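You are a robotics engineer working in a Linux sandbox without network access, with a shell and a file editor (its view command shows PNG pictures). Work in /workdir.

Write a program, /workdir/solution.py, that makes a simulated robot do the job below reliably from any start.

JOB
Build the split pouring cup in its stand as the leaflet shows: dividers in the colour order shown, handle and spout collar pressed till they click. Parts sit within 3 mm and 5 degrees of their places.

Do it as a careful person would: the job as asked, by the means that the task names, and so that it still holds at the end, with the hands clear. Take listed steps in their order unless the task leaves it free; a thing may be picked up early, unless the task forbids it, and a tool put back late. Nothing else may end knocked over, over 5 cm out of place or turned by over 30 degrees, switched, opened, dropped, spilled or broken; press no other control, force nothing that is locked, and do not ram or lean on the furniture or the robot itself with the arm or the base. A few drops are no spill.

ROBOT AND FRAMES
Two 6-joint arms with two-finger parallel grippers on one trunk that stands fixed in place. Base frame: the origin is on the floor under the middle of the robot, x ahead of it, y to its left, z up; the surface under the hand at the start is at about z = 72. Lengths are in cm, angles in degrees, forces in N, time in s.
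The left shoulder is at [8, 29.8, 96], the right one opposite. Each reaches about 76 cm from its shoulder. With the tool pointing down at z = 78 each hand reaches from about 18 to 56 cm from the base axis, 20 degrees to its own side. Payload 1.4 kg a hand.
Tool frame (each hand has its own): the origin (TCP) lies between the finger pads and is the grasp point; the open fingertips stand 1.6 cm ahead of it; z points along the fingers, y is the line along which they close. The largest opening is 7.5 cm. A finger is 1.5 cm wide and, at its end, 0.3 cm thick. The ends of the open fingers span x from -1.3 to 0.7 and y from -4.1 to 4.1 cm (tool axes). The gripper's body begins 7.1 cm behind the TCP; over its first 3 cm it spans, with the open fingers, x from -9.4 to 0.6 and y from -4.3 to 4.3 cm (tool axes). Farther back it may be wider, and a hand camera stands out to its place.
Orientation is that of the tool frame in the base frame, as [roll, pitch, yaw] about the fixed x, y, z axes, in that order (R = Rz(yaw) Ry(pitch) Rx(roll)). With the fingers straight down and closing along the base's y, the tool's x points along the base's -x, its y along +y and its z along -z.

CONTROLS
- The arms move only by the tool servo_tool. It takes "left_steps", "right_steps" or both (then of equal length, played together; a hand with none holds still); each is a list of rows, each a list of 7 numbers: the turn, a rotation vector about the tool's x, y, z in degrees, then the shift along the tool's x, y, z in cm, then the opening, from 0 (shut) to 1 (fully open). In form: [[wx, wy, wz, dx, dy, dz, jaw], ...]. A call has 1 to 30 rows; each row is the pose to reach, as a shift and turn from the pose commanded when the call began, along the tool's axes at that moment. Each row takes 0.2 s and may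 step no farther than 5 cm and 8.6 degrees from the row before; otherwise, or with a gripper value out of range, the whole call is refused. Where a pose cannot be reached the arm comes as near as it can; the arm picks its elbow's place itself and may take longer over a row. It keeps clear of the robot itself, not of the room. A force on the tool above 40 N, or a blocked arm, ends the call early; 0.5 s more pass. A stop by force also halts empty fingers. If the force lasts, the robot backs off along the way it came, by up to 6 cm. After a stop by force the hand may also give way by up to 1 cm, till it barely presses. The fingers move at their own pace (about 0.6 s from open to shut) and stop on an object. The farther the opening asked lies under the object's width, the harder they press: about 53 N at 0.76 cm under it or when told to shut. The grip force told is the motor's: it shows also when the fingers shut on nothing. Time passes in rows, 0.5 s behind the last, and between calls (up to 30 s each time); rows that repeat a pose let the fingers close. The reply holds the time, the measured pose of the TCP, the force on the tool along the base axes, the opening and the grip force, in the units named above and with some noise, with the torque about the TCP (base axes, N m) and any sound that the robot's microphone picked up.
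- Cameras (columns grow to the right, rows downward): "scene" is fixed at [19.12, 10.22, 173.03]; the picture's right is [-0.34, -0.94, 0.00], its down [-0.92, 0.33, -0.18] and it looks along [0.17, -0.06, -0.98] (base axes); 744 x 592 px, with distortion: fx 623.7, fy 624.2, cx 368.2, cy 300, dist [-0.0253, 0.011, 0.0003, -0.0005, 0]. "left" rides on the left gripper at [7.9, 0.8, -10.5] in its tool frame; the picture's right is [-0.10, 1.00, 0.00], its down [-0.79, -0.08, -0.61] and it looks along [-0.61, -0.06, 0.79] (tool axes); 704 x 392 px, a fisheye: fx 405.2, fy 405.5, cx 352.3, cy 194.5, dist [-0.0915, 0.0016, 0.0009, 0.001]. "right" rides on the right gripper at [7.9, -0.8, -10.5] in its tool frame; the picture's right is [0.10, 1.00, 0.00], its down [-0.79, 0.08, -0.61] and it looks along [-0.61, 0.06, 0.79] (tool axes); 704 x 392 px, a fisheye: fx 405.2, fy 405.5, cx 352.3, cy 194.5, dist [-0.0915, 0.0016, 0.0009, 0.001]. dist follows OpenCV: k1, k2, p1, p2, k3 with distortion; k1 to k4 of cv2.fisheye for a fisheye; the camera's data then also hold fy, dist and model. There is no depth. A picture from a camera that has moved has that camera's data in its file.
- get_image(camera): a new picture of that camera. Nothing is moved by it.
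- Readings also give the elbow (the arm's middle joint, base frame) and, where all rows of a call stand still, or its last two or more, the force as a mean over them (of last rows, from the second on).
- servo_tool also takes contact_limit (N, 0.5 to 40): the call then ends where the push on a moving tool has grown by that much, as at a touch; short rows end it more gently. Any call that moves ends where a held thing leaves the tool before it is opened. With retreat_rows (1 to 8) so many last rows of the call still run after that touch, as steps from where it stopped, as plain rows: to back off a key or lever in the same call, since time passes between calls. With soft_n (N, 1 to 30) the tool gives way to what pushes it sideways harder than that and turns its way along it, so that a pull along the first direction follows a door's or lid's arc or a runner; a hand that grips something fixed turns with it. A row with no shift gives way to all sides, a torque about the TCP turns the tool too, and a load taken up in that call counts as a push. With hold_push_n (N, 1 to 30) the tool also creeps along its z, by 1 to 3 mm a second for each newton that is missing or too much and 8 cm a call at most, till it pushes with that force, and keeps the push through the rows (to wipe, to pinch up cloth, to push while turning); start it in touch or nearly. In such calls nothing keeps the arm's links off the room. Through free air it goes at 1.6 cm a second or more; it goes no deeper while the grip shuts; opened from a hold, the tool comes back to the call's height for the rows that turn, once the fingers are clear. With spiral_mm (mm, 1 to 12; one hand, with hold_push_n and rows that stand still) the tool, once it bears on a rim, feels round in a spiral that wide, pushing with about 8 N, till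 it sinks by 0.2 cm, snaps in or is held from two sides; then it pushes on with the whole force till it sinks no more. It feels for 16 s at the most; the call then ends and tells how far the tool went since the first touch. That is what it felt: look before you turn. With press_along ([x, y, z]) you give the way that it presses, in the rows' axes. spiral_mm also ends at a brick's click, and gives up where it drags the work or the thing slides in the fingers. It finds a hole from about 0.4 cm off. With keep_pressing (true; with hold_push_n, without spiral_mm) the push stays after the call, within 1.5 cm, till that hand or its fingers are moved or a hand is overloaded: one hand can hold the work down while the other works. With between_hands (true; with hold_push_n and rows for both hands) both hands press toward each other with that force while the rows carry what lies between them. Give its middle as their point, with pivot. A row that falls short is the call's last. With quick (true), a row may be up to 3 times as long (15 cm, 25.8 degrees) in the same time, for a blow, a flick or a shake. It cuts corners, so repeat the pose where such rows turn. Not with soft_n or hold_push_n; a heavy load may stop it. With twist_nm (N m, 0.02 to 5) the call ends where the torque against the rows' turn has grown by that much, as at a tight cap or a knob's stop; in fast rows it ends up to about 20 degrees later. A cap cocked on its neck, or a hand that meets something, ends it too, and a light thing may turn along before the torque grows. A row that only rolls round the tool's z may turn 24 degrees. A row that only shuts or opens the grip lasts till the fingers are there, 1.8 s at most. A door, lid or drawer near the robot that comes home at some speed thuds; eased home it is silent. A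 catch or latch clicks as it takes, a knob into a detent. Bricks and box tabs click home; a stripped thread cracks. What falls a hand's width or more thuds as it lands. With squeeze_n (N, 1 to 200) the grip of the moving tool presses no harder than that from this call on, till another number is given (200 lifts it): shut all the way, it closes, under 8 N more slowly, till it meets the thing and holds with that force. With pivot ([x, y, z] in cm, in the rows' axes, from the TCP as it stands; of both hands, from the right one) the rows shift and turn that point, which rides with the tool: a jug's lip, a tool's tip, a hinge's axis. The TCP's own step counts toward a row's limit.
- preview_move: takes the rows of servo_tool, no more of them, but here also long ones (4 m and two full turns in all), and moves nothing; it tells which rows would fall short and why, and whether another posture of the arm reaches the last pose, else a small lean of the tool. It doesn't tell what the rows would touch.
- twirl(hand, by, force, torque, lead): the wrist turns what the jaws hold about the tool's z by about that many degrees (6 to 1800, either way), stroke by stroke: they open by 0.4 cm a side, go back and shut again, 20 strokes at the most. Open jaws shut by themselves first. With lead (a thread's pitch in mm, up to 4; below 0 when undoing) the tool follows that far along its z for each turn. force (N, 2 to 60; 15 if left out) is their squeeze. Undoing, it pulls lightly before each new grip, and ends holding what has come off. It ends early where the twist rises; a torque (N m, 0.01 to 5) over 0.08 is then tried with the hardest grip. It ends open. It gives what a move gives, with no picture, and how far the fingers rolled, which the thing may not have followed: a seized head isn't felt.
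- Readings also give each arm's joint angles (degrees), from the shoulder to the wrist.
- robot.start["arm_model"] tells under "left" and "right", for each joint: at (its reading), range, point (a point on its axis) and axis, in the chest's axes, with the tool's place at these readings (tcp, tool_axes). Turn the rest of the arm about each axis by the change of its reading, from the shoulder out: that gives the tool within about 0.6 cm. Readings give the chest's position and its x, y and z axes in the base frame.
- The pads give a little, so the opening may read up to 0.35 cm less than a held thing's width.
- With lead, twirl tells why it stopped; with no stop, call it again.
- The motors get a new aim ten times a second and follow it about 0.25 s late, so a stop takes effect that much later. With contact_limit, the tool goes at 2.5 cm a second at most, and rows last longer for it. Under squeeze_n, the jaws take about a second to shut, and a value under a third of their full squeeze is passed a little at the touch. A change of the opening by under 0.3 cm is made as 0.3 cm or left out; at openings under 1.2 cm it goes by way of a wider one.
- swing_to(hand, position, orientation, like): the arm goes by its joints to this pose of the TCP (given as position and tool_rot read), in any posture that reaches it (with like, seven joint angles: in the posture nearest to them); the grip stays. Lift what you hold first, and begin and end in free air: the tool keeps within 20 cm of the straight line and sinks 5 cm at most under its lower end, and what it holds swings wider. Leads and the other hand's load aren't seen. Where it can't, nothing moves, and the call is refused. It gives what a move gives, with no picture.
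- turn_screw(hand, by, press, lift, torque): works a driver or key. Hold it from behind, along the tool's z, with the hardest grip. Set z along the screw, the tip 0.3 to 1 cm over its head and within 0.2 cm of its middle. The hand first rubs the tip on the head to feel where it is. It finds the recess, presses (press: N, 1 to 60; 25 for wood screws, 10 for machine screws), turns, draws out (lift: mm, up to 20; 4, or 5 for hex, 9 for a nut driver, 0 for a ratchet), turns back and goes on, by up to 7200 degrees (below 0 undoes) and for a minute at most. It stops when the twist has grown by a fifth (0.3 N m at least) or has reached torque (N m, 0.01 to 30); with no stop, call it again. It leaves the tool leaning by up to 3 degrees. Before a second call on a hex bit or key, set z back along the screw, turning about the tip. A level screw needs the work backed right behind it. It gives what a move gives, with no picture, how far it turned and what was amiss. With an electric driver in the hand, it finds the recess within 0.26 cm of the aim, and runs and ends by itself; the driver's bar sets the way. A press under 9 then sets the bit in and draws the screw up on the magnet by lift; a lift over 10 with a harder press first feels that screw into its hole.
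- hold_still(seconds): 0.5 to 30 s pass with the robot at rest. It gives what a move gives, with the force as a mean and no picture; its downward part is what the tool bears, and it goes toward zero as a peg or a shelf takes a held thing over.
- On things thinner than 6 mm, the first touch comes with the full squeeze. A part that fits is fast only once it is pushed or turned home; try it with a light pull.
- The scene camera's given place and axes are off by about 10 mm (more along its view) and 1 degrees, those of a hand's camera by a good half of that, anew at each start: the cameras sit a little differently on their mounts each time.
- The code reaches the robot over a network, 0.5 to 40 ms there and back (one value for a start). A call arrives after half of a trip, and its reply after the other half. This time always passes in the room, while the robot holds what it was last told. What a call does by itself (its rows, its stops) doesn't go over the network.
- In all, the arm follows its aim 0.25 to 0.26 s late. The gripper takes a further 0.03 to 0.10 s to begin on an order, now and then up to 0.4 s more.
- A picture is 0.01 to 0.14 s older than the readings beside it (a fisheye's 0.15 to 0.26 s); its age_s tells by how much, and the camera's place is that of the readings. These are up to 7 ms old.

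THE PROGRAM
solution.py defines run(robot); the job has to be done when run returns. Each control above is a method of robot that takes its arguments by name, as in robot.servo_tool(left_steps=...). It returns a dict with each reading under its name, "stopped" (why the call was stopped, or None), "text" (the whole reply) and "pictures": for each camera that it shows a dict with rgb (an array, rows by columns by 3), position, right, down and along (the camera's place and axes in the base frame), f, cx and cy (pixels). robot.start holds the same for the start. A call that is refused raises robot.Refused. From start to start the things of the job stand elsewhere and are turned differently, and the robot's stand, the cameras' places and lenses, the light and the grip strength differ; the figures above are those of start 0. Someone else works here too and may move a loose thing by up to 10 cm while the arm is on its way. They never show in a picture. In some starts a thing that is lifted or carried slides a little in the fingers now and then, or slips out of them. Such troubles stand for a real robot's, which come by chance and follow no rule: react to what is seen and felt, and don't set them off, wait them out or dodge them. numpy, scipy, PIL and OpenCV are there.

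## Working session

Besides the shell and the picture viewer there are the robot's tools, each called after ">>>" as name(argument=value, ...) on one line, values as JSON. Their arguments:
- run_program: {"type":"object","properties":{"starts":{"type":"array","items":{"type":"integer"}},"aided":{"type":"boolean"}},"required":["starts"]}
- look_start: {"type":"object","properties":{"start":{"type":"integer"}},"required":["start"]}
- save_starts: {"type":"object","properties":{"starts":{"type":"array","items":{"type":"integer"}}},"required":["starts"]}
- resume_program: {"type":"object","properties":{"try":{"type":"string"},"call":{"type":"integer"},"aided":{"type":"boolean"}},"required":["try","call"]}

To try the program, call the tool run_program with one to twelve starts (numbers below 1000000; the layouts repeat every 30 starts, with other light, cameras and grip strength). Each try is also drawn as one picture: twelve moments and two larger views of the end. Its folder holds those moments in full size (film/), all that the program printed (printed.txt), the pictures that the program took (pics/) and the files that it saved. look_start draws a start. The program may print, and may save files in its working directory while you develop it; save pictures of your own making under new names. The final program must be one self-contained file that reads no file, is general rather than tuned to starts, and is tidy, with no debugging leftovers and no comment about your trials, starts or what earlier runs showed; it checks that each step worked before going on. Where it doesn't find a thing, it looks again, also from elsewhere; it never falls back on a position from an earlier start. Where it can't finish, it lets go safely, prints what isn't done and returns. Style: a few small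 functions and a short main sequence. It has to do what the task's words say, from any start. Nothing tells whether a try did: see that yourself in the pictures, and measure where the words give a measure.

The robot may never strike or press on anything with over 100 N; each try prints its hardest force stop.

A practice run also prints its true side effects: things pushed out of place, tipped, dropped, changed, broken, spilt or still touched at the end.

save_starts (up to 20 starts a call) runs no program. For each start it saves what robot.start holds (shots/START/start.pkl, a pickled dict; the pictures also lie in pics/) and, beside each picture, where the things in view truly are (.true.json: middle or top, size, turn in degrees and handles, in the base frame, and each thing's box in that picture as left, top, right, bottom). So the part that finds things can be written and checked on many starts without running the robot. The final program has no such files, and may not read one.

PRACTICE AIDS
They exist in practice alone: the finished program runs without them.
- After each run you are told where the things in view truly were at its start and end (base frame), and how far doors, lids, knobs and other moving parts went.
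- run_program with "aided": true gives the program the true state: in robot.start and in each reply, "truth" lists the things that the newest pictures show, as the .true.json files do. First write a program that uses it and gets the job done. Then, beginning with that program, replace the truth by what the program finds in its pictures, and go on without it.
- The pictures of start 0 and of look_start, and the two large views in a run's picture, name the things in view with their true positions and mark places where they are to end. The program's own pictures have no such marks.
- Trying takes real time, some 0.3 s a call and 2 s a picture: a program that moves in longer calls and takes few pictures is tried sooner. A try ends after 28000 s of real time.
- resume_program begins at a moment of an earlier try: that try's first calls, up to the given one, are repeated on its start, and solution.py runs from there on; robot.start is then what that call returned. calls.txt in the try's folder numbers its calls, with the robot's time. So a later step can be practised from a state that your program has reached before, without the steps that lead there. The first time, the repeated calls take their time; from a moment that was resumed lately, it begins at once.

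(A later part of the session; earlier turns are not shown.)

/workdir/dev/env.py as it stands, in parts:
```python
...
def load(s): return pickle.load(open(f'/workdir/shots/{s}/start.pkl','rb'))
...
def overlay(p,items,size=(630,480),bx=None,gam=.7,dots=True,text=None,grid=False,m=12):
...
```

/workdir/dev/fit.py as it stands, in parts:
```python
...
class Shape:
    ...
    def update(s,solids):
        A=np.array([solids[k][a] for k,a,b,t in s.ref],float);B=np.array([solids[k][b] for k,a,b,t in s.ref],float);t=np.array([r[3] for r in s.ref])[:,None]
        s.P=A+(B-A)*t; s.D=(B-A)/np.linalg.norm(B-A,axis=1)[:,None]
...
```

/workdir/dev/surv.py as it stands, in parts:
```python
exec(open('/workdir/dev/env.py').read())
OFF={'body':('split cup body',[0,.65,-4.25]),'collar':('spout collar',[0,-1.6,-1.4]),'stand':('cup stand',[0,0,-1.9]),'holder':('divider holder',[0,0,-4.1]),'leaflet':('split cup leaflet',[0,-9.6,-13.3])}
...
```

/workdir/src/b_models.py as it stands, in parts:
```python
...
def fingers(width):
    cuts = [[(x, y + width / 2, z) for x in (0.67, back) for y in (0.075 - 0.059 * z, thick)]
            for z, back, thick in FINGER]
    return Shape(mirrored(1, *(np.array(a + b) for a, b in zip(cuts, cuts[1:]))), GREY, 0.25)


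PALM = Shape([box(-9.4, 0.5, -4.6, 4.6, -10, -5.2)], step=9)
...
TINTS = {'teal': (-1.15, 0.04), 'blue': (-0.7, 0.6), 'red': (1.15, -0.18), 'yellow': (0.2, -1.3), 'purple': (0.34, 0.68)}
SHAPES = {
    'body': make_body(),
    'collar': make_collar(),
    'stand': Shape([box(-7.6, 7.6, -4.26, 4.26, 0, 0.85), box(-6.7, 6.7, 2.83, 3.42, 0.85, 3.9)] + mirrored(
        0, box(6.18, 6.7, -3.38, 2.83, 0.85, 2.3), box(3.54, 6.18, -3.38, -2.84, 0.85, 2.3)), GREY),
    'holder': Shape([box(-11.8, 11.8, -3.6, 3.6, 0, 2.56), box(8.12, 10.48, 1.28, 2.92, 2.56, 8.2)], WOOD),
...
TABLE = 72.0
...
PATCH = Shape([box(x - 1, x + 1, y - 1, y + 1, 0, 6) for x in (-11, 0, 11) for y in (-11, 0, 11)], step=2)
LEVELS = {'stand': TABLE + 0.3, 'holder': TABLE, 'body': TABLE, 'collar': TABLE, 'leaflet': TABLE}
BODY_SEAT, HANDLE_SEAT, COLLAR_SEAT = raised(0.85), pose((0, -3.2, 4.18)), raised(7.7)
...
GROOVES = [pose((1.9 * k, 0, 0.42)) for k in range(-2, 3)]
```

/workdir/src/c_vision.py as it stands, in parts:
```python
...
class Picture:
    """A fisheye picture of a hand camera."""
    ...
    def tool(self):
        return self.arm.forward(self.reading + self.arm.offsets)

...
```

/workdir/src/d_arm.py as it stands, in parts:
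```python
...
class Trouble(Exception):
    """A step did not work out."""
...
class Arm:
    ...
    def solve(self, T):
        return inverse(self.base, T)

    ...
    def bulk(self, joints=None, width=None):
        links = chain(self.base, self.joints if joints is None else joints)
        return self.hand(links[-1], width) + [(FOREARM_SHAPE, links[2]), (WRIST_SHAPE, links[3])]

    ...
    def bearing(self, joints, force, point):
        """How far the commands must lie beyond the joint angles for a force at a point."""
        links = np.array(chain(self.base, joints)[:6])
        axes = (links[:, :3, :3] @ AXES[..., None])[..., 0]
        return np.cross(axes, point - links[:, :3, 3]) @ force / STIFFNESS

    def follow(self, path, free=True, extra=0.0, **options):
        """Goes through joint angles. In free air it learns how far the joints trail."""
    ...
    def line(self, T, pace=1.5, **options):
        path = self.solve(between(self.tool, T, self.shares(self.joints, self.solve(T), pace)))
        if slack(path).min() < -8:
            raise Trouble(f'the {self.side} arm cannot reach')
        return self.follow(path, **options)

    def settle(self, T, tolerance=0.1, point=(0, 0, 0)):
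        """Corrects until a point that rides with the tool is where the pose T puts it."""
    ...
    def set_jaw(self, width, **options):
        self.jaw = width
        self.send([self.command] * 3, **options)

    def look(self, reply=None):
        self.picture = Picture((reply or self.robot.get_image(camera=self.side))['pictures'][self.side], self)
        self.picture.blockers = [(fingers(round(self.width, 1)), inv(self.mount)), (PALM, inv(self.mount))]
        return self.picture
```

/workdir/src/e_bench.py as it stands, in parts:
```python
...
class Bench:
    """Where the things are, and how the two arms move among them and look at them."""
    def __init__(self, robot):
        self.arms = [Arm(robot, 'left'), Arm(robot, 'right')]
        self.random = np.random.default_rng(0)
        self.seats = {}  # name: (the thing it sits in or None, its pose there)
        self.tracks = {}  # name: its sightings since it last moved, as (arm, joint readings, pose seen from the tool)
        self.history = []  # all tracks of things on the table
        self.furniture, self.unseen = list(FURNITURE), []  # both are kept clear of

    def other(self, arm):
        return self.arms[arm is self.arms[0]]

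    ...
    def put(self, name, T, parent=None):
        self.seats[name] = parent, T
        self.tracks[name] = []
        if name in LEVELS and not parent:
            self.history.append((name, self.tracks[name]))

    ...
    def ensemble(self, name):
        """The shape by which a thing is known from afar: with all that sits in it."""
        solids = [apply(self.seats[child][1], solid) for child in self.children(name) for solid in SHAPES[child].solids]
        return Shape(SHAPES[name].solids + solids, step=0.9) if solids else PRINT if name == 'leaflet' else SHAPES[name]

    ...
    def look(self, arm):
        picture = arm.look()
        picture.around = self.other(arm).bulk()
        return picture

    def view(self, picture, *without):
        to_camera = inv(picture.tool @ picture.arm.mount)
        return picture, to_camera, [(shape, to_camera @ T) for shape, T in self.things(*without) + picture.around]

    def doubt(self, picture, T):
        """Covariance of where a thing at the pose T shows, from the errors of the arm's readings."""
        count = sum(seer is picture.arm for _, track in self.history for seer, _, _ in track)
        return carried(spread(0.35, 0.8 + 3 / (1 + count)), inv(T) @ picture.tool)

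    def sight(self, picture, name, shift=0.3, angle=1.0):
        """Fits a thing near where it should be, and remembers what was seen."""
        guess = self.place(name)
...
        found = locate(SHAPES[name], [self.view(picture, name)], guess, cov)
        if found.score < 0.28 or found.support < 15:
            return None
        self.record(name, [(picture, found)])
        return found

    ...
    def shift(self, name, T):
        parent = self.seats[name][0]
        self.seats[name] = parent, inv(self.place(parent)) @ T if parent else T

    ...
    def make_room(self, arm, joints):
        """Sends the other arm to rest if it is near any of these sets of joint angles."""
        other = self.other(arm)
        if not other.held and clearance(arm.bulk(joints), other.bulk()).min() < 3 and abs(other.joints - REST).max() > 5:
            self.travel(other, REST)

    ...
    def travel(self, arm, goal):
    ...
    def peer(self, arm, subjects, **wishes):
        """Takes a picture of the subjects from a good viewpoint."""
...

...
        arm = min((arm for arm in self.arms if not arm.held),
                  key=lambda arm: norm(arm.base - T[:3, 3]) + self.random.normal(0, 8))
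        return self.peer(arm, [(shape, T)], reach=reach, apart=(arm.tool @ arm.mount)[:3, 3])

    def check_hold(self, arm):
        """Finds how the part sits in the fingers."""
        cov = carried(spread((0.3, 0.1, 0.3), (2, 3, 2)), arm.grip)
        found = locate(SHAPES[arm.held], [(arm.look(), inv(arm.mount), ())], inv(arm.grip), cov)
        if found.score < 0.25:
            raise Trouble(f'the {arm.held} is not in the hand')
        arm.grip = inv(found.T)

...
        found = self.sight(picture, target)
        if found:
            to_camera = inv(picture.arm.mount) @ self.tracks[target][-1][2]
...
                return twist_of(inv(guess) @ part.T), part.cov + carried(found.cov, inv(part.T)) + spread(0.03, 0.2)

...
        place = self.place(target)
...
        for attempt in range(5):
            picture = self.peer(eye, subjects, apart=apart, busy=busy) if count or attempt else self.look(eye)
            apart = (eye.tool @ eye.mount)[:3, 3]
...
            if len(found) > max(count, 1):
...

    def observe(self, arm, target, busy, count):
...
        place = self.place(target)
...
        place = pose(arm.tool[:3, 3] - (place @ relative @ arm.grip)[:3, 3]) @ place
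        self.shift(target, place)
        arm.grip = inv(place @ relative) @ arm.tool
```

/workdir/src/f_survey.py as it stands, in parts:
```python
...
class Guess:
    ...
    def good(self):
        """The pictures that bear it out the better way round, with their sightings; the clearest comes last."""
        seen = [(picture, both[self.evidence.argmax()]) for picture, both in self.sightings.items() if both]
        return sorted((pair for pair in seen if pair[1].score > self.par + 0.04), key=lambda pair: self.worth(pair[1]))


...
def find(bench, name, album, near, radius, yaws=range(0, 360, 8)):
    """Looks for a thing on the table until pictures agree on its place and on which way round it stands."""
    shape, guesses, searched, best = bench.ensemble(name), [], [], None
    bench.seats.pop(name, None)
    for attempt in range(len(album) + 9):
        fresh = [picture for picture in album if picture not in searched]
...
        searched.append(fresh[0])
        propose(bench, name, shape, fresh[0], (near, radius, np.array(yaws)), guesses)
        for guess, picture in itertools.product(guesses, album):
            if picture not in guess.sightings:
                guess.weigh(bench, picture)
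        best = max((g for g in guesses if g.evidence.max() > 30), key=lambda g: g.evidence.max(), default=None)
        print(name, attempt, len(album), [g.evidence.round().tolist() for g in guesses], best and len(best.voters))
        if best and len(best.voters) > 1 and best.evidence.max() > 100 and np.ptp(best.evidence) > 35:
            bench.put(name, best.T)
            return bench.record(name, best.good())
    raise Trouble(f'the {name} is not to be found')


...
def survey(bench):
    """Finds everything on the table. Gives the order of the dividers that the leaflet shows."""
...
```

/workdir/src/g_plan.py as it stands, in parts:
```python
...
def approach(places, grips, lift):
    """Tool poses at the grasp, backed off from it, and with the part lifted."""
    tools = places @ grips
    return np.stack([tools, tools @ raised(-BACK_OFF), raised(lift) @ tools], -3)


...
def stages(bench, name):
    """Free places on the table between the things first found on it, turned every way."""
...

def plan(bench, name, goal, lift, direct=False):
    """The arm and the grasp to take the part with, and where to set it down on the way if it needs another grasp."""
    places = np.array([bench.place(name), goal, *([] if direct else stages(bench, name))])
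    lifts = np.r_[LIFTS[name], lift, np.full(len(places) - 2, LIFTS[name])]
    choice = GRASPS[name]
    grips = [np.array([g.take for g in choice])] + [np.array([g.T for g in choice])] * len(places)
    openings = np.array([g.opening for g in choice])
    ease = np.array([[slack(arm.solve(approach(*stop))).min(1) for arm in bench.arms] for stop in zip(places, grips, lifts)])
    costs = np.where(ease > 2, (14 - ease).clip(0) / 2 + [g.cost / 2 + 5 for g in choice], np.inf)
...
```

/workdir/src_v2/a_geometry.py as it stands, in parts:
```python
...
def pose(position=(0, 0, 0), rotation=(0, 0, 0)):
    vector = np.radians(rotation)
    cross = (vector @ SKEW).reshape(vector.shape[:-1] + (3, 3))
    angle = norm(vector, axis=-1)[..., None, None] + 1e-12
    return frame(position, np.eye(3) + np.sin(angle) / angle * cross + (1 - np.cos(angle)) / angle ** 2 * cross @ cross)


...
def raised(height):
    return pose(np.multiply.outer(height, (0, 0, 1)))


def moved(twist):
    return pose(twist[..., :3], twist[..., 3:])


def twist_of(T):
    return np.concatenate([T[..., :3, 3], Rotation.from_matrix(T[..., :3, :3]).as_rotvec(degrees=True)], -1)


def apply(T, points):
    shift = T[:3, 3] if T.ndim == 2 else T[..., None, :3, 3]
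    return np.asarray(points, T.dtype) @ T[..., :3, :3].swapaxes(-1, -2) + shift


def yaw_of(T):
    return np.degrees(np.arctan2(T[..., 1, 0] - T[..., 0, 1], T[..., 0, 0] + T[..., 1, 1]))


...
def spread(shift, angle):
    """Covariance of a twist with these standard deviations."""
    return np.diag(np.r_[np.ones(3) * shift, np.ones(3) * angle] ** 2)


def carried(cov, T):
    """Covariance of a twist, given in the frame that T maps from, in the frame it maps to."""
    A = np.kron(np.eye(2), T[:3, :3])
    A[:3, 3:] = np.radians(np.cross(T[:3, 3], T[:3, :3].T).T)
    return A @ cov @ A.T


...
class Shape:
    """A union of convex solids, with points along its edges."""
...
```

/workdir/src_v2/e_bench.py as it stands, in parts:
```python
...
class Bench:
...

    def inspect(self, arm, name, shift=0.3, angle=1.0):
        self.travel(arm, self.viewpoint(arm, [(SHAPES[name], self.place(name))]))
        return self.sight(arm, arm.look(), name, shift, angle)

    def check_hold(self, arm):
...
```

```bash
cd /workdir && python3 - <<'E'
def sub(f,a,b):
    s=open(f).read(); assert a in s,(f,a); open(f,'w').write(s.replace(a,b,1))
f='/workdir/src/f_survey.py'
sub(f,'''        if best and len(best.voters) < 2:
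            fresh = [picture for picture, _ in best.good()[::-1] if picture in fresh] or fresh
        if not fresh or (best and len(best.voters) > 1):
            spot = pose((*near[:2] + bench.random.uniform(-1, 1, 2) * (radius - 16), TABLE))
            fresh = [bench.glance(shape, best.T) if best and attempt % 4 < 3 else bench.glance(PATCH, spot)]
            album += fresh
''','''        if best and attempt % 4 < 3:
            fresh = [picture for picture, _ in best.good()[::-1] if picture in fresh and len(best.voters) < 2]
            fresh = fresh or [bench.glance(shape, best.T)]
        fresh = fresh or [bench.glance(PATCH, pose((*near[:2] + bench.random.uniform(-1, 1, 2) * (radius - 14), TABLE)))]
        album += [] if fresh[0] in album else fresh
''')
f='/workdir/src/e_bench.py'
s=open(f).read(); i=s.index('    def compare(');j=s.index('    def observe(')
s=s[:i]+'''    def compare(self, picture, name, target, guess, cov):
        """The twist, with its covariance, by which a part stands off its guessed pose on the target; None if unseen."""
        found = self.sight(picture, target)
        if found:
            to_camera = inv(picture.arm.mount) @ self.tracks[target][-1][2]
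            part = locate(SHAPES[name], [(picture, to_camera, self.view(picture)[2])], guess, cov)
            if part.score > 0.24 and part.support > 12:
                return twist_of(inv(guess) @ part.T), part.cov + carried(found.cov, inv(part.T)) + spread(0.03, 0.2)

    def measure(self, eye, name, target, guess, cov, count, busy=()):
        """The pose of a part on the target, from so many new viewpoints or, for 0, from where the camera is."""
        place = self.place(target)
        subjects, found, apart = [(SHAPES[name], place @ guess), (SHAPES[target], place)], [(np.zeros(6), cov)], None
        for attempt in range(5):
            picture = self.peer(eye, subjects, apart=apart, busy=busy) if count or attempt else self.look(eye)
            apart = (eye.tool @ eye.mount)[:3, 3]
            found += filter(None, [self.compare(picture, name, target, guess, 2 * cov)])
            if len(found) > max(count, 1):
                return guess @ moved(np.linalg.solve(sum(inv(c) for _, c in found), sum(inv(c) @ x for x, c in found)))
        raise Trouble(f'the {name} is not to be seen at the {target}')

    def observe(self, arm, target, busy, count):
        """The other hand watches how the held part stands to the target; both poses are corrected."""
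        guess = inv(self.place(target)) @ arm.tool @ inv(arm.grip)
        cov = carried(spread(0.4, 0.8), arm.grip) if count else spread(0.1, 0.4)
        place = self.place(target)
        relative = self.measure(self.other(arm), arm.held, target, guess, cov, count, busy)
        place = pose(arm.tool[:3, 3] - (place @ relative @ arm.grip)[:3, 3]) @ place
        self.shift(target, place)
        arm.grip = inv(place @ relative) @ arm.tool
'''
s=s.replace('''    def inspect(self, arm, name, shift=0.3, angle=1.0):
        return self.sight(self.peer(arm, [(SHAPES[name], self.place(name))]), name, shift, angle)

''','')
s=s.replace('''    def glance(self, shape, T):
        """A picture from some way off, by one of the free hands and rather the nearer one."""''','''    def glance(self, shape, T, reach=(28, 55)):
        """A picture by one of the free hands, and rather the nearer one."""''').replace("reach=(28, 55), apart","reach=reach, apart")
s=s.replace('''        """Fits a thing near where it should be, and remembers what was seen."""
        guess = self.place(name)
        cov = self.doubt(picture, guess) + spread(shift, (0.3, 0.3, angle))
        found = locate(SHAPES[name], [self.view(picture, name)], guess, cov)
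''','''        """Fits a thing near where it should be, and remembers what was seen."""
        guess = self.place(name)
        cov = self.doubt(picture, guess) + spread((shift, shift, 0.3), (0.3, 0.3, angle))
        found = locate(SHAPES[name], [self.view(picture, name)], guess, cov)
''')
open(f,'w').write(s)
E
cat > src/h_handle.py <<'E'
# ---------------------------------------------------------------- handling

def root(bench, name):
    """The loose thing on the table that the part is, or sits in."""
    return 'holder' if bench.seats[name][0] == 'holder' else name


def check_place(bench, name):
    """Looks whether the part still is where it was, and finds it anew if not."""
    name = root(bench, name)
    T = bench.place(name)
    if not any(bench.sight(bench.glance(SHAPES[name], T, (20, 45)), name, 0.5, 2) for _ in range(2)):
        find_again(bench, name)


def find_again(bench, name):
    T, shape = bench.place(name), bench.ensemble(name)
    size = shape.radius + 8
    bench.unseen = [(Shape([box(-size, size, -size, size, 0, shape.corners[:, 2].max())], step=20), T)]
    del bench.seats[name]
    find(bench, name, [bench.glance(PATCH, T) for _ in range(2)], T[:3, 3], 16)
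    bench.unseen = []


def aim(bench, arm, name):
    """From just before the grasp, finds the part in the hand's own picture."""
    picture, (parent, seat) = bench.look(arm), bench.seats[name]
    if parent != 'holder':
        return bench.sight(picture, name, 0.4, 2)
    found = bench.sight(picture, parent) and bench.compare(picture, name, parent, seat, spread(0.12, (1, 1.5, 1.5)))
    if found:
        bench.put(name, seat @ moved(found[0]), parent)
    return found


def pick(bench, arm, name, grasp):
    arm.set_jaw(grasp.opening)
    bench.make_room(arm, arm.solve(approach(bench.place(name), grasp.take, LIFTS[name])))
    bench.travel(arm, arm.solve(bench.place(name) @ grasp.take @ raised(-BACK_OFF)))
    if not aim(bench, arm, name):
        raise Trouble(f'the {name} is not where it was')
    T = bench.place(name) @ grasp.take
    arm.settle(T @ raised(-BACK_OFF), 0.15)
    arm.line(T)
    arm.settle(T, 0.2)
    arm.set_jaw(0, squeeze_n=20 if grasp.thickness > 3 else 200)
    arm.held, arm.grip = name, grasp.T
    del bench.seats[name]
    arm.line(raised(LIFTS[name]) @ arm.tool, free=False)
    bench.check_hold(arm)


def release(bench, arm, opening, T, parent=None):
    """Lets go of the part, which is taken to stay at the pose T on its parent, and backs off."""
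    arm.line(arm.tool, free=False)
    arm.set_jaw(opening)
    bench.put(arm.held, T, parent)
    arm.held = None
    arm.line(arm.tool @ raised(-BACK_OFF), free=False)


def set_down(bench, arm, place, opening):
    """Stands the held part on the table."""
    bench.make_room(arm, arm.solve(approach(place, arm.grip, LIFTS[arm.held])))
    bench.travel(arm, arm.solve(raised(LIFTS[arm.held]) @ place @ arm.grip))
    bench.check_hold(arm)
    arm.settle(raised(1.2) @ place @ arm.grip, 0.2)
    arm.line(raised(-0.7) @ place @ arm.grip, 0.6, free=False)
    T = arm.tool @ inv(arm.grip)
    release(bench, arm, opening, pose((*T[:2, 3], place[2, 3]), (0, 0, yaw_of(T))))


def miss(bench, arm, target, seat):
    """The twist by which the held part is off its seat."""
    return twist_of(inv(bench.place(target) @ seat) @ arm.tool @ inv(arm.grip))


def insert(bench, arm, target, seat):
    """Lines the held part up over its seat, as the other hand sees it, and lowers it in."""
    def goal(height, back=0.0):
        return bench.place(target) @ pose((0, -back * (arm.held == 'handle'), 0)) @ raised(height) @ seat @ arm.grip

    entry = ENTRIES[arm.held]
    bench.make_room(arm, arm.solve(goal(np.array([0, entry / 2, entry]))))
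    bench.travel(arm, arm.solve(goal(entry + 3.5, 1.2)))
    for _ in range(4):
        arm.settle(goal(entry + 0.8, 1.2), 0.2, inv(arm.grip)[:3, 3])
        bench.check_hold(arm)
        busy = arm.bulk(arm.solve(goal(0)))
        bench.observe(arm, target, busy, 2)
        print('  seen', miss(bench, arm, target, seat))
        arm.settle(goal(entry + 0.5, 0.24), 0.07, inv(arm.grip)[:3, 3])
        bench.observe(arm, target, busy, 0)
        print('  seen', miss(bench, arm, target, seat))
        arm.settle(goal(entry + 0.3), 0.07, inv(arm.grip)[:3, 3])
        for height in (entry - 0.4, entry - 1.2, -0.6):
            arm.line(goal(height), free=False)
            print('  down', height, miss(bench, arm, target, seat))
            if miss(bench, arm, target, seat)[2] > max(height, 0) + 0.8:
                break
        else:
            return
        arm.line(goal(entry + 0.8), free=False)
    raise Trouble(f'the {arm.held} does not go into the {target}')


def press(arm, T, way, point):
    """Presses harder and harder, about the tool pose T, until something clicks."""
    joints = arm.solve(T)
    newton = arm.bearing(joints, way, point)
    for force in range(4, 33, 4):
        stopped = arm.follow(np.array([joints] * 3), free=False, extra=force * newton)
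        clicked = 'snap' in arm.text
        print('  press', force, twist_of(inv(T) @ arm.tool), clicked)
        if clicked or stopped:
            break
    for share in (0.6, 0.3, 0):
        arm.follow(joints[None], free=False, extra=share * force * newton * (not stopped))
    return clicked


def assemble(bench, arm, grasp, target, seat):
    name = arm.held
    insert(bench, arm, target, seat)
    place, clicked = bench.place(target), True
    if name in ('handle', 'collar'):
        way, point = ((0, 0.15, -1), (0, 0, 0.8)) if name == 'handle' else ((0, 0, -1), arm.grip[:3, 3] * (0.9, 0.9, 1))
        clicked = press(arm, place @ seat @ arm.grip, place[:3, :3] @ way, apply(place @ seat, point))
    release(bench, arm, grasp.opening, seat, target)
    found = bench.measure(bench.other(arm), name, target, seat, spread(0.3, 2), 1)
    print('  result', name, clicked, twist_of(inv(seat) @ found))


def install(bench, name, target, seat):
    """Brings a part to its seat, by way of the table if it needs another grasp."""
    for _ in range(8):
        check_place(bench, name)
        arm, grasp, stage = plan(bench, name, bench.place(target) @ seat, ENTRIES[name] + 3.5)
        print('plan', name, arm.side, twist_of(grasp.take), stage is not None and twist_of(stage))
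        try:
            pick(bench, arm, name, grasp)
        except Trouble as trouble:
            print(trouble)
            if arm.held:
                raise
            continue
        if stage is None:
            return assemble(bench, arm, grasp, target, seat)
        set_down(bench, arm, stage, grasp.opening)
    raise Trouble(f'the {name} could not be brought to its place')


def run(robot):
    bench = Bench(robot)
    order = survey(bench)
    install(bench, 'body', 'stand', BODY_SEAT)
    for colour, groove in zip(order, GROOVES):
        install(bench, colour, 'body', groove)
    install(bench, 'handle', 'body', HANDLE_SEAT)
    install(bench, 'collar', 'body', COLLAR_SEAT)
    for arm in bench.arms:
        bench.travel(arm, REST)
E
python3 - <<'E'
def sub(f,a,b):
    s=open(f).read(); assert a in s,(f,a); open(f,'w').write(s.replace(a,b,1))
sub('/workdir/src/b_models.py',"GROOVES = ","ENTRIES = {'body': 3.05, 'handle': 2.4, 'collar': 0.8, **dict.fromkeys(TINTS, 8.08)}  # how far a part goes in\nGROOVES = ")
E
cat > dev/sim.py <<'E'
exec(open('/workdir/dev/env.py').read())
LOG=[]; VERB=[1]; NAMES={id(v):k for k,v in SHAPES.items()}; PICS=[]; QUIET=[0]
_locate=locate
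def locate(shape,views,guess,cov,tries=4):
    f=_locate(shape,views,guess,cov,tries); n=NAMES.get(id(shape))
    if n and not QUIET[0]:
        for p,tc,bl in views:
            k=len(LOG); LOG.append(dict(name=n,data=p.data,T=tc@f.T,guess=tc@guess,cov=cov,own=[(s.solids,T) for s,T in p.blockers],bl=[(s.solids,T) for s,T in bl if s is not shape],score=f.score,nv=len(views)))
            old=p.blockers; p.blockers=old+list(bl); cv2.imwrite('f%03d_%s.jpg'%(k,n),overlay(p,[(shape,tc@f.T)],text='%d %.2f'%(f.support,f.score),m=25)); p.blockers=old
        if VERB[0]: print('   f%03d <%d> %s %s %d %.2f'%(k,CALLS[0],p.arm.side[0],n,f.support,f.score),twist_of(inv(guess)@f.T))
    return f
_find=find
def find(b,n,*a,**k):
    QUIET[0]+=1
    try: r=_find(b,n,*a,**k); print('found',n,twist_of(b.place(n))); return r
    finally: QUIET[0]-=1
_init=Picture.__init__
def _pinit(self,data,arm): _init(self,data,arm); self.data={k:v for k,v in data.items()}
Picture.__init__=_pinit
CALLS=[0]; TRUTH={}
class Spy:
    def __init__(self,r): self.r=r; self.start=r.start
    def __getattr__(self,n):
        f=getattr(self.r,n)
        if not callable(f) or n=='Refused': return f
        def g(**kw):
            rep=f(**kw); CALLS[0]+=1
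            for t in rep.get('truth') or []: TRUTH[t['name']]=t
            txt=rep.get('text','')
            for l in txt.split('\n'):
                if not l.startswith(('t:','left_','right_','chest','truth','left joints','right joints')) and l.strip() and n!='get_image': print('   <%d>'%CALLS[0],l[:300])
            return rep
        return g
def save(b,tag):
    st=dict(seats=b.seats,calls=CALLS[0],hist=[(n,[(b.arms.index(a),r,s) for a,r,s in t]) for n,t in b.history],
        arms=[{k:v for k,v in a.__dict__.items() if k not in('robot','picture')}|{'pic':a.picture.data} for a in b.arms],
        shapes={k:[(s.solids,T) for s,T in getattr(b,k)] for k in ('furniture','unseen')},
        extra={k:v for k,v in b.__dict__.items() if k not in('arms','seats','history','tracks','robot','furniture','unseen')})
    pickle.dump(st,open('ck_%s.pkl'%tag,'wb')); print('== checkpoint',tag,'call',CALLS[0],'%.0f s'%(time.time()-T0))
T0=time.time()
def restore(robot,f):
    st=pickle.load(open(f,'rb')); b=Bench.__new__(Bench); b.arms=[]; CALLS[0]=st['calls']
    for d in st['arms']:
        a=Arm.__new__(Arm); a.__dict__.update(d); a.robot=robot; a.picture=Picture(d['pic'],a); a.picture.blockers=[(fingers(round(a.width,1)),inv(a.mount)),(PALM,inv(a.mount))]; b.arms.append(a)
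    for k,v in st['shapes'].items(): setattr(b,k,[(Shape(s,step=5 if np.ptp(s[0],axis=0).max()<100 else 400),T) for s,T in v])
    b.__dict__.update(st['extra']); b.seats=st['seats']; b.history=[(n,[(b.arms[a],r,s) for a,r,s in t]) for n,t in st['hist']]; b.tracks={n:[] for n in b.seats}|{n:t for n,t in b.history if n in b.seats and not b.seats[n][0]}; return b
def dump(): pickle.dump(LOG,open('log.pkl','wb'))
_install=install
def install(b,name,*a):
    save(b,name); return _install(b,name,*a)
_run=run
def run(robot):
    try: _run(Spy(robot))
    finally: dump(); print('total %.0f s, %d calls'%(time.time()-T0,CALLS[0]))
E
echo "exec(open('/workdir/dev/sim.py').read())" > solution.py; python3 -c "exec(open('solution.py').read())"; df -h /workdir | tail -1; du -sh runs
```

```text
/dev/vda        252G  2.3G   79G   3% /
467M	runs
```

>>> run_program(starts=[25,3])

```text
start 25: the program crashed; ended at 179 s after 90 calls; force stops 0; side effects: none; picture: runs/022_start25/film.png
truly, at the start (base frame, cm): split cup body middle [62.3, 11.1, 76.2], turned -75.0 degrees; blue divider middle [40.2, 13.1, 77.5], turned -116.0 degrees; yellow divider middle [37.1, 6.6, 77.5], turned -116.0 degrees; purple divider middle [35.6, 3.4, 77.5], turned -116.0 degrees; teal divider middle [41.8, 16.3, 77.5], turned -116.0 degrees; red divider middle [38.7, 9.8, 77.5], turned -116.0 degrees; cup handle middle [33.6, -0.9, 78.1], turned -116.0 degrees; spout collar middle [55.1, 26.3, 73.4], turned -56.0 degrees; divider holder middle [37.6, 7.5, 76.1], turned -116.0 degrees; cup stand middle [49.1, -1.0, 74.1], turned -135.0 degrees; yellow painting t-shirt middle [18.7, -33.5, 72.2], its own corners (two of the hem, then the upper outer ends) [[23.3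, -61.6, 72.2], [46.8, -38.1, 72.2], [28.4, -7.5, 72.3], [-7.3, -43.2, 72.3]], the middle of its top edge [4.3, -19.2, 72.2], 100% lying open
truly, at the end (base frame, cm): split cup body middle [48.8, -0.6, 77.4], turned -135.0 degrees; blue divider middle [40.2, 13.1, 77.5], turned -116.0 degrees; yellow divider middle [37.1, 6.6, 77.5], turned -116.0 degrees; purple divider middle [35.6, 3.4, 77.5], turned -116.0 degrees; teal divider middle [41.8, 16.3, 77.5], turned -116.0 degrees; red divider middle [38.7, 9.8, 77.5], turned -116.0 degrees; cup handle middle [33.6, -0.9, 78.1], turned -116.0 degrees; spout collar middle [55.1, 26.3, 73.4], turned -56.0 degrees; divider holder middle [37.6, 7.5, 76.1], turned -116.0 degrees; cup stand middle [49.1, -1.0, 74.1], turned -135.0 degrees; split cup leaflet middle [70.8, -7.8, 85.3], turned -137.0 degrees; yellow painting t-shirt middle [18.7, -33.5, 72.2], its own corners (two of the hem, then the upper outer ends) [[23.3, -61.6, 72.2], [46.8, -38.1, 72.2], [28.4, -7.5, 72.3], [-7.3, -43.2, 72.3]], the middle of its top edge [4.3, -19.2, 72.2], 100% lying open
 -0.67  0.31 -0.19]
   f008 <49> r stand 118 0.47 [-0.39 -0.45 -0.52  0.14 -0.25  0.44]
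   f009 <49> r body 257 0.71 [ 0.09  0.06  0.05 -0.38 -0.12 -0.25]
  seen [ 0.07  0.04  3.53 -0.27 -0.07 -0.21]
  down 2.65 [-0.05  0.32  2.86  0.44  0.16 -0.05]
  down 1.8499999999999999 [-0.16  0.51  2.82  0.84  0.14  0.05]
   f010 <63> l body 220 0.72 [ 0.01  0.13  0.01  0.36 -0.1   0.74]
   f011 <65> r stand 151 0.47 [-0.34 -0.44 -0.42 -0.06 -0.21  0.56]
   f012 <65> r body 279 0.74 [ 0.1  -0.11 -0.02 -0.71 -0.18 -1.04]
   f013 <69> r stand 166 0.50 [-0.28 -0.21 -0.14 -0.81  0.64 -0.58]
   f014 <69> r body 227 0.74 [ 0.16  0.01  0.26  0.54 -0.66 -0.42]
  seen [-0.    0.2   3.91  0.66 -0.22 -0.19]
   f015 <74> r stand 172 0.48 [-0.55 -0.52 -0.36 -0.58  0.49  0.1 ]
   f016 <74> r body 224 0.73 [-0.06  0.01  0.    0.24  0.04  0.49]
  seen [-0.07 -0.02  3.53  0.11 -0.05  0.09]
  down 2.65 [ 0.03 -0.05  2.73  0.02  0.04 -0.16]
  down 1.8499999999999999 [ 0.02  0.01  1.93  0.01 -0.05 -0.11]
  down -0.6 [ 0.07  0.12 -0.03  0.21 -0.04  0.09]
   f017 <87> r stand 200 0.67 [-0.43 -0.25 -0.03  0.04 -0.02  0.45]
   f018 <87> r body 258 0.81 [-0.08  0.05 -0.08  0.22 -0.08 -0.19]
  result body True [-0.08  0.05 -0.06  0.21 -0.09 -0.18]
== checkpoint blue call 87 205 s
   f019 <90> l holder 154 0.63 [ 0.18 -0.61  0.48 -0.09 -0.7   0.47]
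total 210 s, 90 calls
Traceback (most recent call last):
  File "<string>", line 53, in run
  File "/workdir/src/h_handle.py", line 158, in run
    install(bench, colour, 'body', groove)
    ~~~~~~~^^^^^^^^^^^^^^^^^^^^^^^^^^^^^^^
  File "<string>", line 50, in install
  File "/workdir/src/h_handle.py", line 138, in install
    arm, grasp, stage = plan(bench, name, bench.place(target) @ seat, ENTRIES[name] + 3.5)
                        ~~~~^^^^^^^^^^^^^^^^^^^^^^^^^^^^^^^^^^^^^^^^^^^^^^^^^^^^^^^^^^^^^^
  File "/workdir/src/g_plan.py", line 61, in plan
    places = np.array([bench.place(name), goal, *([] if direct else stages(bench, name))])
                                                                    ~~~~~~^^^^^^^^^^^^^
  File "/workdir/src/g_plan.py", line 52, in stages
    cells = pose([(x, y, LEVELS[name]) for x in np.arange(30, 80, 2.5) for y in np.arange(-20, 45, 2.5)])
                         ~~~~~~^^^^^^
KeyError: 'blue'

start 3: the program crashed; ended at 142 s after 66 calls; force stops 0; side effects: none; picture: runs/022_start3/film.png
truly, at the start (base frame, cm): split cup body middle [64.2, 9.3, 76.2], turned -125.0 degrees; blue divider middle [45.5, 7.3, 77.5], turned -134.0 degrees; yellow divider middle [40.4, 2.2, 77.5], turned -134.0 degrees; purple divider middle [37.9, -0.4, 77.5], turned -134.0 degrees; teal divider middle [48.0, 9.9, 77.5], turned -134.0 degrees; red divider middle [42.9, 4.7, 77.5], turned -134.0 degrees; cup handle middle [34.7, -3.8, 78.1], turned -134.0 degrees; spout collar middle [56.3, 19.7, 73.4], turned 60.0 degrees; divider holder middle [41.1, 2.9, 76.1], turned -134.0 degrees; cup stand middle [49.1, -8.1, 74.1], turned -135.0 degrees; split cup leaflet middle [60.3, -24.6, 85.3], turned -133.0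 degrees; yellow painting t-shirt middle [18.6, -40.6, 72.2], its own corners (two of the hem, then the upper outer ends) [[23.3, -68.7, 72.2], [46.8, -45.2, 72.2], [28.4, -14.6, 72.3], [-7.3, -50.3, 72.3]], the middle of its top edge [4.3, -26.2, 72.2], 100% lying open
truly, at the end (base frame, cm): split cup body middle [48.8, -7.6, 77.4], turned -135.0 degrees; blue divider middle [45.5, 7.3, 77.5], turned -134.0 degrees; yellow divider middle [40.4, 2.2, 77.5], turned -134.0 degrees; purple divider middle [37.9, -0.4, 77.5], turned -134.0 degrees; teal divider middle [48.0, 9.9, 77.5], turned -134.0 degrees; red divider middle [42.9, 4.7, 77.5], turned -134.0 degrees; cup handle middle [34.7, -3.8, 78.1], turned -134.0 degrees; spout collar middle [56.3, 19.7, 73.4], turned 60.0 degrees; cup stand middle [49.1, -8.1, 74.1], turned -135.0 degrees; divider holder middle [41.1, 2.9, 76.1], turned -134.0 degrees; split cup leaflet middle [60.3, -24.6, 85.3], turned -133.0 degrees; yellow painting t-shirt middle [18.6, -40.6, 72.2], its own corners (two of the hem, then the upper outer ends) [[23.3, -68.7, 72.2], [46.8, -45.2, 72.2], [28.4, -14.6, 72.3], [-7.3, -50.3, 72.3]], the middle of its top edge [4.3, -26.2, 72.2], 100% lying open
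.894152056804745
== checkpoint body call 16 85 s
   f000 <19> l body 303 0.72 [ 0.54  0.15  0.46  0.    0.21 -0.82]
plan body right [  3.57   0.     8.21 161.78   0.   -78.91] False
   f001 <24> r body 184 0.76 [-0.62 -0.49  0.09 -0.88 -0.07  0.29]
   f002 <31> r body 47 0.77 [-0.22 -0.11  0.01 -0.04  0.45  1.41]
   f003 <36> r body 49 0.80 [-0.02  0.    0.02  0.05  0.19  0.03]
   f004 <39> l stand 138 0.45 [ 0.22  0.58  0.26  0.46  0.02 -0.1 ]
   f005 <39> l body 236 0.78 [ 0.53 -0.21 -0.07  0.28 -0.33 -0.72]
   f006 <41> l stand 128 0.45 [-0.22 -0.09 -0.09  0.42 -0.24  0.14]
   f007 <41> l body 225 0.73 [ 0.62 -0.2  -0.09  0.3  -0.57 -0.73]
  seen [ 0.49 -0.08  3.76  0.51 -0.16 -0.54]
   f008 <46> l stand 126 0.46 [ 0.47  0.16  0.07  0.44 -0.29  0.04]
   f009 <46> l body 224 0.72 [ 0.01  0.03  0.05 -0.02 -0.03 -0.07]
  seen [ 0.03  0.01  3.51 -0.   -0.13 -0.16]
  down 2.65 [-0.04  0.11  2.75  0.07  0.07 -0.14]
  down 1.8499999999999999 [ 0.06 -0.19  1.79 -0.28 -0.4   0.15]
  down -0.6 [-0.09  0.04  0.    0.02  0.28  0.03]
   f010 <63> l stand 155 0.56 [ 0.63  0.1   0.1   0.54 -0.65 -0.29]
   f011 <63> l body 266 0.78 [-0.11  0.01  0.08 -0.45  0.6   0.28]
  result body True [-0.1   0.01  0.07 -0.43  0.56  0.26]
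== checkpoint blue call 63 172 s
   f012 <66> l holder 173 0.67 [ 0.23 -0.23  0.05  0.04 -0.25  0.03]
total 176 s, 66 calls
Traceback (most recent call last):
  File "<string>", line 53, in run
  File "/workdir/src/h_handle.py", line 158, in run
    install(bench, colour, 'body', groove)
    ~~~~~~~^^^^^^^^^^^^^^^^^^^^^^^^^^^^^^^
  File "<string>", line 50, in install
  File "/workdir/src/h_handle.py", line 138, in install
    arm, grasp, stage = plan(bench, name, bench.place(target) @ seat, ENTRIES[name] + 3.5)
                        ~~~~^^^^^^^^^^^^^^^^^^^^^^^^^^^^^^^^^^^^^^^^^^^^^^^^^^^^^^^^^^^^^^
  File "/workdir/src/g_plan.py", line 61, in plan
    places = np.array([bench.place(name), goal, *([] if direct else stages(bench, name))])
                                                                    ~~~~~~^^^^^^^^^^^^^
  File "/workdir/src/g_plan.py", line 52, in stages
    cells = pose([(x, y, LEVELS[name]) for x in np.arange(30, 80, 2.5) for y in np.arange(-20, 45, 2.5)])
                         ~~~~~~^^^^^^
KeyError: 'blue'
```

```bash
cd /workdir && cat dev/t_plan.py dev/t_plan3.py; python3 - <<'E'
def sub(f,a,b):
    s=open(f).read(); assert a in s,(f,a); open(f,'w').write(s.replace(a,b,1))
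sub('/workdir/src/g_plan.py',"def plan(bench, name, goal, lift, direct=False):","def plan(bench, name, goal, lift):")
sub('/workdir/src/g_plan.py',"*([] if direct else stages(bench, name))","*(stages(bench, name) if name in LEVELS else [])")
sub('/workdir/src/b_models.py',"{'body': 3.05,","{'body': 1.45,")
sub('/workdir/src/h_handle.py',"(arm.held == 'handle')","(arm.held in ('body', 'handle'))")
E
```

```text
exec(open('/workdir/dev/sim.py').read())
for s in map(int,sys.argv[1:]):
    class R: start=load(s)
    b=Bench(R); from_truth(b,true(s)); out=[]; t0=time.time()
    B=b.place('stand')@BODY_SEAT
    for n,goal,lift in [('body',B,4.5)]+[(c,B@g,9.5) for c,g in zip(('blue','yellow','purple','teal','red'),GROOVES)]+[('handle',B@HANDLE_SEAT,4.5),('collar',B@COLLAR_SEAT,4.5)]:
        o=n[:3]+':'
        for it in range(4):
            try: arm,g,st=plan(b,n,goal,lift,n not in('body','collar'))
            except Trouble as e: o+='FAIL'; break
            lean=np.degrees(np.arcsin(-g.T[2,0]))
            o+='%s%s%s%d/%.0f '%('' if np.allclose(g.T,g.take) else '*',arm.side[0],'xy'[int(abs(g.T[1,1])>.5)],lean,min(slack(arm.solve(approach(T,G,l))).min() for T,G,l in((b.place(n),g.take,4.5),(goal,g.T,lift) if st is None else (st,g.T,4.5))))
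            if st is None: break
            b.put(n,st)
        b.put(n,goal); out.append(o)
    print('%2d'%s,'|'.join(out),'%.0fs'%(time.time()-t0),flush=True)
exec(open('/workdir/dev/sim.py').read())
class R: start=load(int(sys.argv[1]))
b=Bench(R); from_truth(b,true(int(sys.argv[1]))); B=b.place('stand')@BODY_SEAT; b.put('body',B); b.put('blue',B@GROOVES[0])
n=sys.argv[2]; arm=b.arms[0]
if n=='collar':
    for c,g in zip(('blue','yellow','purple','teal','red'),GROOVES): b.put(c,B@g)
    b.put('handle',B@HANDLE_SEAT)
for nm,P,l in (('pick',b.place(n),4.5),('goal',B@GROOVES[1],9.5) if n!='collar' else ('goal',B@COLLAR_SEAT,4.5)):
  for g in GRASPS[n]:
    q=arm.solve(approach(P,g.T,l))
    if slack(q).min()>-5 and -g.T[2,0]>.6:
        L=chain(arm.base,q); o=[]
        for pn,part in (('f',(fingers(g.opening),L[-1])),('H',(HAND,L[-1]))):
            for on,ob in [(k,(SHAPES[k],b.place(k))) for k in b.seats if k!=n]+[('table',FURNITURE[0]),('chest',FURNITURE[1]),('self',(SHAPES[n],P))]:
                c=clearance([part],[ob]).min()
                if c<(.3 if pn=='f' else 1): o.append('%s-%s %.2f'%(pn,on,c))
        print(nm,'%.0f'%np.degrees(np.arcsin(-g.T[2,0])),slack(q).round(),*o)
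```

>>> run_program(starts=[25,3])

```text
start 25: the program crashed; ended at 611 s after 399 calls; force stops 0; side effects: sc collar is still touched; picture: runs/023_start25/film.png
truly, at the start (base frame, cm): split cup body middle [62.3, 11.1, 76.2], turned -75.0 degrees; blue divider middle [40.2, 13.1, 77.5], turned -116.0 degrees; yellow divider middle [37.1, 6.6, 77.5], turned -116.0 degrees; purple divider middle [35.6, 3.4, 77.5], turned -116.0 degrees; teal divider middle [41.8, 16.3, 77.5], turned -116.0 degrees; red divider middle [38.7, 9.8, 77.5], turned -116.0 degrees; cup handle middle [33.6, -0.9, 78.1], turned -116.0 degrees; spout collar middle [55.1, 26.3, 73.4], turned -56.0 degrees; divider holder middle [37.6, 7.5, 76.1], turned -116.0 degrees; cup stand middle [49.1, -1.0, 74.1], turned -135.0 degrees; yellow painting t-shirt middle [18.7, -33.5, 72.2], its own corners (two of the hem, then the upper outer ends) [[23.3, -61.6, 72.2], [46.8, -38.1, 72.2], [28.4, -7.5, 72.3], [-7.3, -43.2, 72.3]], the middle of its top edge [4.3, -19.2, 72.2], 100% lying open
truly, at the end (base frame, cm): split cup body middle [48.8, -0.6, 77.4], turned -135.0 degrees; blue divider middle [52.0, 1.6, 78.5], turned -135.0 degrees; yellow divider middle [50.7, 0.3, 78.5], turned -135.0 degrees; purple divider middle [49.3, -1.0, 78.5], turned -135.0 degrees; teal divider middle [48.0, -2.4, 78.5], turned -135.0 degrees; red divider middle [46.6, -3.7, 78.5], turned -135.0 degrees; cup handle middle [45.5, 2.7, 77.8], turned -135.0 degrees; spout collar middle [50.3, -1.8, 83.7], turned -133.0 degrees; cup stand middle [49.1, -1.0, 74.1], turned -135.0 degrees; divider holder middle [37.5, 7.3, 76.1], turned -115.0 degrees; split cup leaflet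 middle [70.8, -7.8, 85.3], turned -137.0 degrees; yellow painting t-shirt middle [18.7, -33.5, 72.2], its own corners (two of the hem, then the upper outer ends) [[23.3, -61.6, 72.2], [46.8, -38.1, 72.2], [28.4, -7.5, 72.3], [-7.3, -43.2, 72.3]], the middle of its top edge [4.3, -19.2, 72.2], 100% lying open
f097 <362> l collar 239 0.47 [ 0.12 -0.06 -0.04  0.13  0.09 -0.66]
   f098 <368> l collar 247 0.56 [ 0.05  0.11  0.06 -0.78 -0.28  0.02]
   f099 <375> l collar 188 0.42 [-0.01  0.03 -0.06  0.65  0.31  0.18]
   f100 <378> r body 55 0.62 [ 0.08 -0.48 -0.14 -0.38 -0.17  0.35]
   f101 <378> r collar 111 0.51 [-0.09 -0.42 -0.25  0.22 -0.05 -0.67]
   f102 <381> r body 46 0.31 [ 0.78 -0.14  0.64  0.59  0.23  1.59]
   f103 <381> r collar 118 0.51 [-1.03  0.07 -0.83 -0.97 -0.16 -1.71]
  seen [-0.23 -0.02  1.04 -0.09  0.28 -1.72]
   f104 <384> r body 63 0.43 [ 0.58 -0.94 -0.1   0.13 -0.68  2.33]
   f105 <384> r collar 121 0.41 [ 0.02  0.13 -0.07 -0.05  0.07 -0.17]
  seen [ 0.01  0.04  1.27 -0.06 -0.03  0.1 ]
  down 0.4 [ 0.1   0.25  0.88  0.84  0.06 -0.06]
  down -0.3999999999999999 [-0.05  0.26  0.83  0.84 -0.04  0.  ]
   f106 <399> l collar 209 0.47 [ 0.02 -0.19 -0.03  0.51 -0.24  1.92]
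total 735 s, 399 calls
Traceback (most recent call last):
  File "<string>", line 53, in run
  File "/workdir/src/h_handle.py", line 160, in run
    install(bench, 'collar', 'body', COLLAR_SEAT)
    ~~~~~~~^^^^^^^^^^^^^^^^^^^^^^^^^^^^^^^^^^^^^^
  File "<string>", line 50, in install
  File "/workdir/src/h_handle.py", line 148, in install
    return assemble(bench, arm, grasp, target, seat)
  File "/workdir/src/h_handle.py", line 124, in assemble
    insert(bench, arm, target, seat)
    ~~~~~~^^^^^^^^^^^^^^^^^^^^^^^^^^
  File "/workdir/src/h_handle.py", line 90, in insert
    bench.observe(arm, target, busy, 2)
    ~~~~~~~~~~~~~^^^^^^^^^^^^^^^^^^^^^^
  File "/workdir/src/e_bench.py", line 217, in observe
    relative = self.measure(self.other(arm), arm.held, target, guess, cov, count, busy)
  File "/workdir/src/e_bench.py", line 205, in measure
    picture = self.peer(eye, subjects, apart=apart, busy=busy) if count or attempt else self.look(eye)
              ~~~~~~~~~^^^^^^^^^^^^^^^^^^^^^^^^^^^^^^^^^^^^^^^
  File "/workdir/src/e_bench.py", line 171, in peer
    self.travel(arm, self.viewpoint(arm, subjects, **wishes))
                     ~~~~~~~~~~~~~~^^^^^^^^^^^^^^^^^^^^^^^^^
  File "/workdir/src/e_bench.py", line 157, in viewpoint
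    raise Trouble(f'the {arm.side} camera finds no place to look from')
<run_path>.Trouble: the right camera finds no place to look from

start 3: the program crashed; ended at 702 s after 466 calls; force stops 0; side effects: none; picture: runs/023_start3/film.png
truly, at the start (base frame, cm): split cup body middle [64.2, 9.3, 76.2], turned -125.0 degrees; blue divider middle [45.5, 7.3, 77.5], turned -134.0 degrees; yellow divider middle [40.4, 2.2, 77.5], turned -134.0 degrees; purple divider middle [37.9, -0.4, 77.5], turned -134.0 degrees; teal divider middle [48.0, 9.9, 77.5], turned -134.0 degrees; red divider middle [42.9, 4.7, 77.5], turned -134.0 degrees; cup handle middle [34.7, -3.8, 78.1], turned -134.0 degrees; spout collar middle [56.3, 19.7, 73.4], turned 60.0 degrees; divider holder middle [41.1, 2.9, 76.1], turned -134.0 degrees; cup stand middle [49.1, -8.1, 74.1], turned -135.0 degrees; split cup leaflet middle [60.3, -24.6, 85.3], turned -133.0 degrees; yellow painting t-shirt middle [18.6, -40.6, 72.2], its own corners (two of the hem, then the upper outer ends) [[23.3, -68.7, 72.2], [46.8, -45.2, 72.2], [28.4, -14.6, 72.3], [-7.3, -50.3, 72.3]], the middle of its top edge [4.3, -26.2, 72.2], 100% lying open
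truly, at the end (base frame, cm): split cup body middle [48.7, -7.7, 77.4], turned -136.0 degrees; blue divider middle [51.9, -5.5, 78.6], turned -136.0 degrees; yellow divider middle [50.5, -6.8, 78.6], turned -135.0 degrees; purple divider middle [49.1, -8.2, 78.5], turned -136.0 degrees; teal divider middle [47.8, -9.5, 78.5], turned -136.0 degrees; red divider middle [46.4, -10.8, 78.5], turned -136.0 degrees; cup handle middle [45.4, -4.3, 77.8], turned -136.0 degrees; spout collar middle [51.2, -9.4, 82.1], turned -135.0 degrees; cup stand middle [49.1, -8.1, 74.1], turned -135.0 degrees; divider holder middle [41.0, 2.9, 76.1], turned -135.0 degrees; split cup leaflet middle [60.3, -24.6, 85.3], turned -133.0 degrees; yellow painting t-shirt middle [18.8, -40.7, 72.2], its own corners (two of the hem, then the upper outer ends) [[23.3, -68.7, 72.2], [46.8, -45.2, 72.2], [29.0, -15.8, 72.1], [-7.3, -50.0, 72.2]], the middle of its top edge [4.8, -26.2, 72.2], 100% lying open
> l collar 239 0.49 [-0.09 -0.06 -0.08  0.53  0.02 -0.3 ]
  seen [-0.12  0.16  1.61  0.97  0.93  0.22]
   f109 <434> l body 93 0.57 [ 0.37 -0.    0.07  0.07 -0.5  -0.1 ]
   f110 <434> l collar 229 0.47 [-0.08 -0.05 -0.   -0.35 -0.05  0.2 ]
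  seen [-0.08 -0.04  1.19 -0.34  0.09  0.04]
  down 0.4 [-0.22  0.04  0.84  0.18  0.45  0.16]
  down -0.3999999999999999 [-0.23  0.11  0.79  0.19  0.44 -0.04]
  down -0.6 [-0.21  0.15  0.79  0.18  0.44 -0.04]
  press 4 [-0.21  0.18 -0.67 -0.37 -0.18 -0.04] False
  press 8 [-0.24  0.14 -0.57 -0.42 -0.18  0.15] False
  press 12 [-0.18  0.11 -0.52 -0.44 -0.18  0.05] False
  press 16 [-0.13  0.1  -0.47 -0.47 -0.18 -0.04] False
  press 20 [-0.1   0.01 -0.35 -0.24 -0.17  0.06] False
  press 24 [ 0.02 -0.11 -0.2   0.09  0.05 -0.12] False
  press 28 [ 0.09 -0.25  0.22  0.86  0.29 -0.18] False
  press 32 [ 0.24 -0.31  0.22  0.71  0.18 -0.38] False
   f111 <457> l body 66 0.55 [ 0.61  0.13  0.13  0.28 -0.28 -0.33]
   f112 <457> l collar 63 0.17 [ 0.63  0.26 -0.19 -8.65 -7.55  3.77]
   f113 <459> l body 68 0.62 [-0.12  0.24  0.01  0.51  0.03 -0.08]
   f114 <459> l collar 90 0.22 [-0.05  0.02 -0.19  1.22 -1.62 -0.35]
   f115 <461> l body 76 0.61 [-0.34  0.07  0.16  0.74  0.35  0.17]
   f116 <461> l collar 64 0.17 [-0.49 -0.28 -0.31 -2.58 -3.92 -1.3 ]
   f117 <464> l body 97 0.59 [ 0.43 -0.07 -0.11  0.36 -0.19 -0.18]
   f118 <464> l collar 49 0.16 [ 0.15  0.45 -0.71 -6.4  -1.63  5.73]
   f119 <466> l body 89 0.61 [-0.22 -0.1  -0.14  0.34 -0.27 -0.02]
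   f120 <466> l collar 67 0.21 [ 0.04  0.52 -0.66 -8.51 -6.04  4.33]
total 902 s, 466 calls
Traceback (most recent call last):
  File "<string>", line 53, in run
  File "/workdir/src/h_handle.py", line 160, in run
    install(bench, 'collar', 'body', COLLAR_SEAT)
    ~~~~~~~^^^^^^^^^^^^^^^^^^^^^^^^^^^^^^^^^^^^^^
  File "<string>", line 50, in install
  File "/workdir/src/h_handle.py", line 148, in install
    return assemble(bench, arm, grasp, target, seat)
  File "/workdir/src/h_handle.py", line 130, in assemble
    found = bench.measure(bench.other(arm), name, target, seat, spread(0.3, 2), 1)
  File "/workdir/src/e_bench.py", line 210, in measure
    raise Trouble(f'the {name} is not to be seen at the {target}')
<run_path>.Trouble: the collar is not to be seen at the body
```

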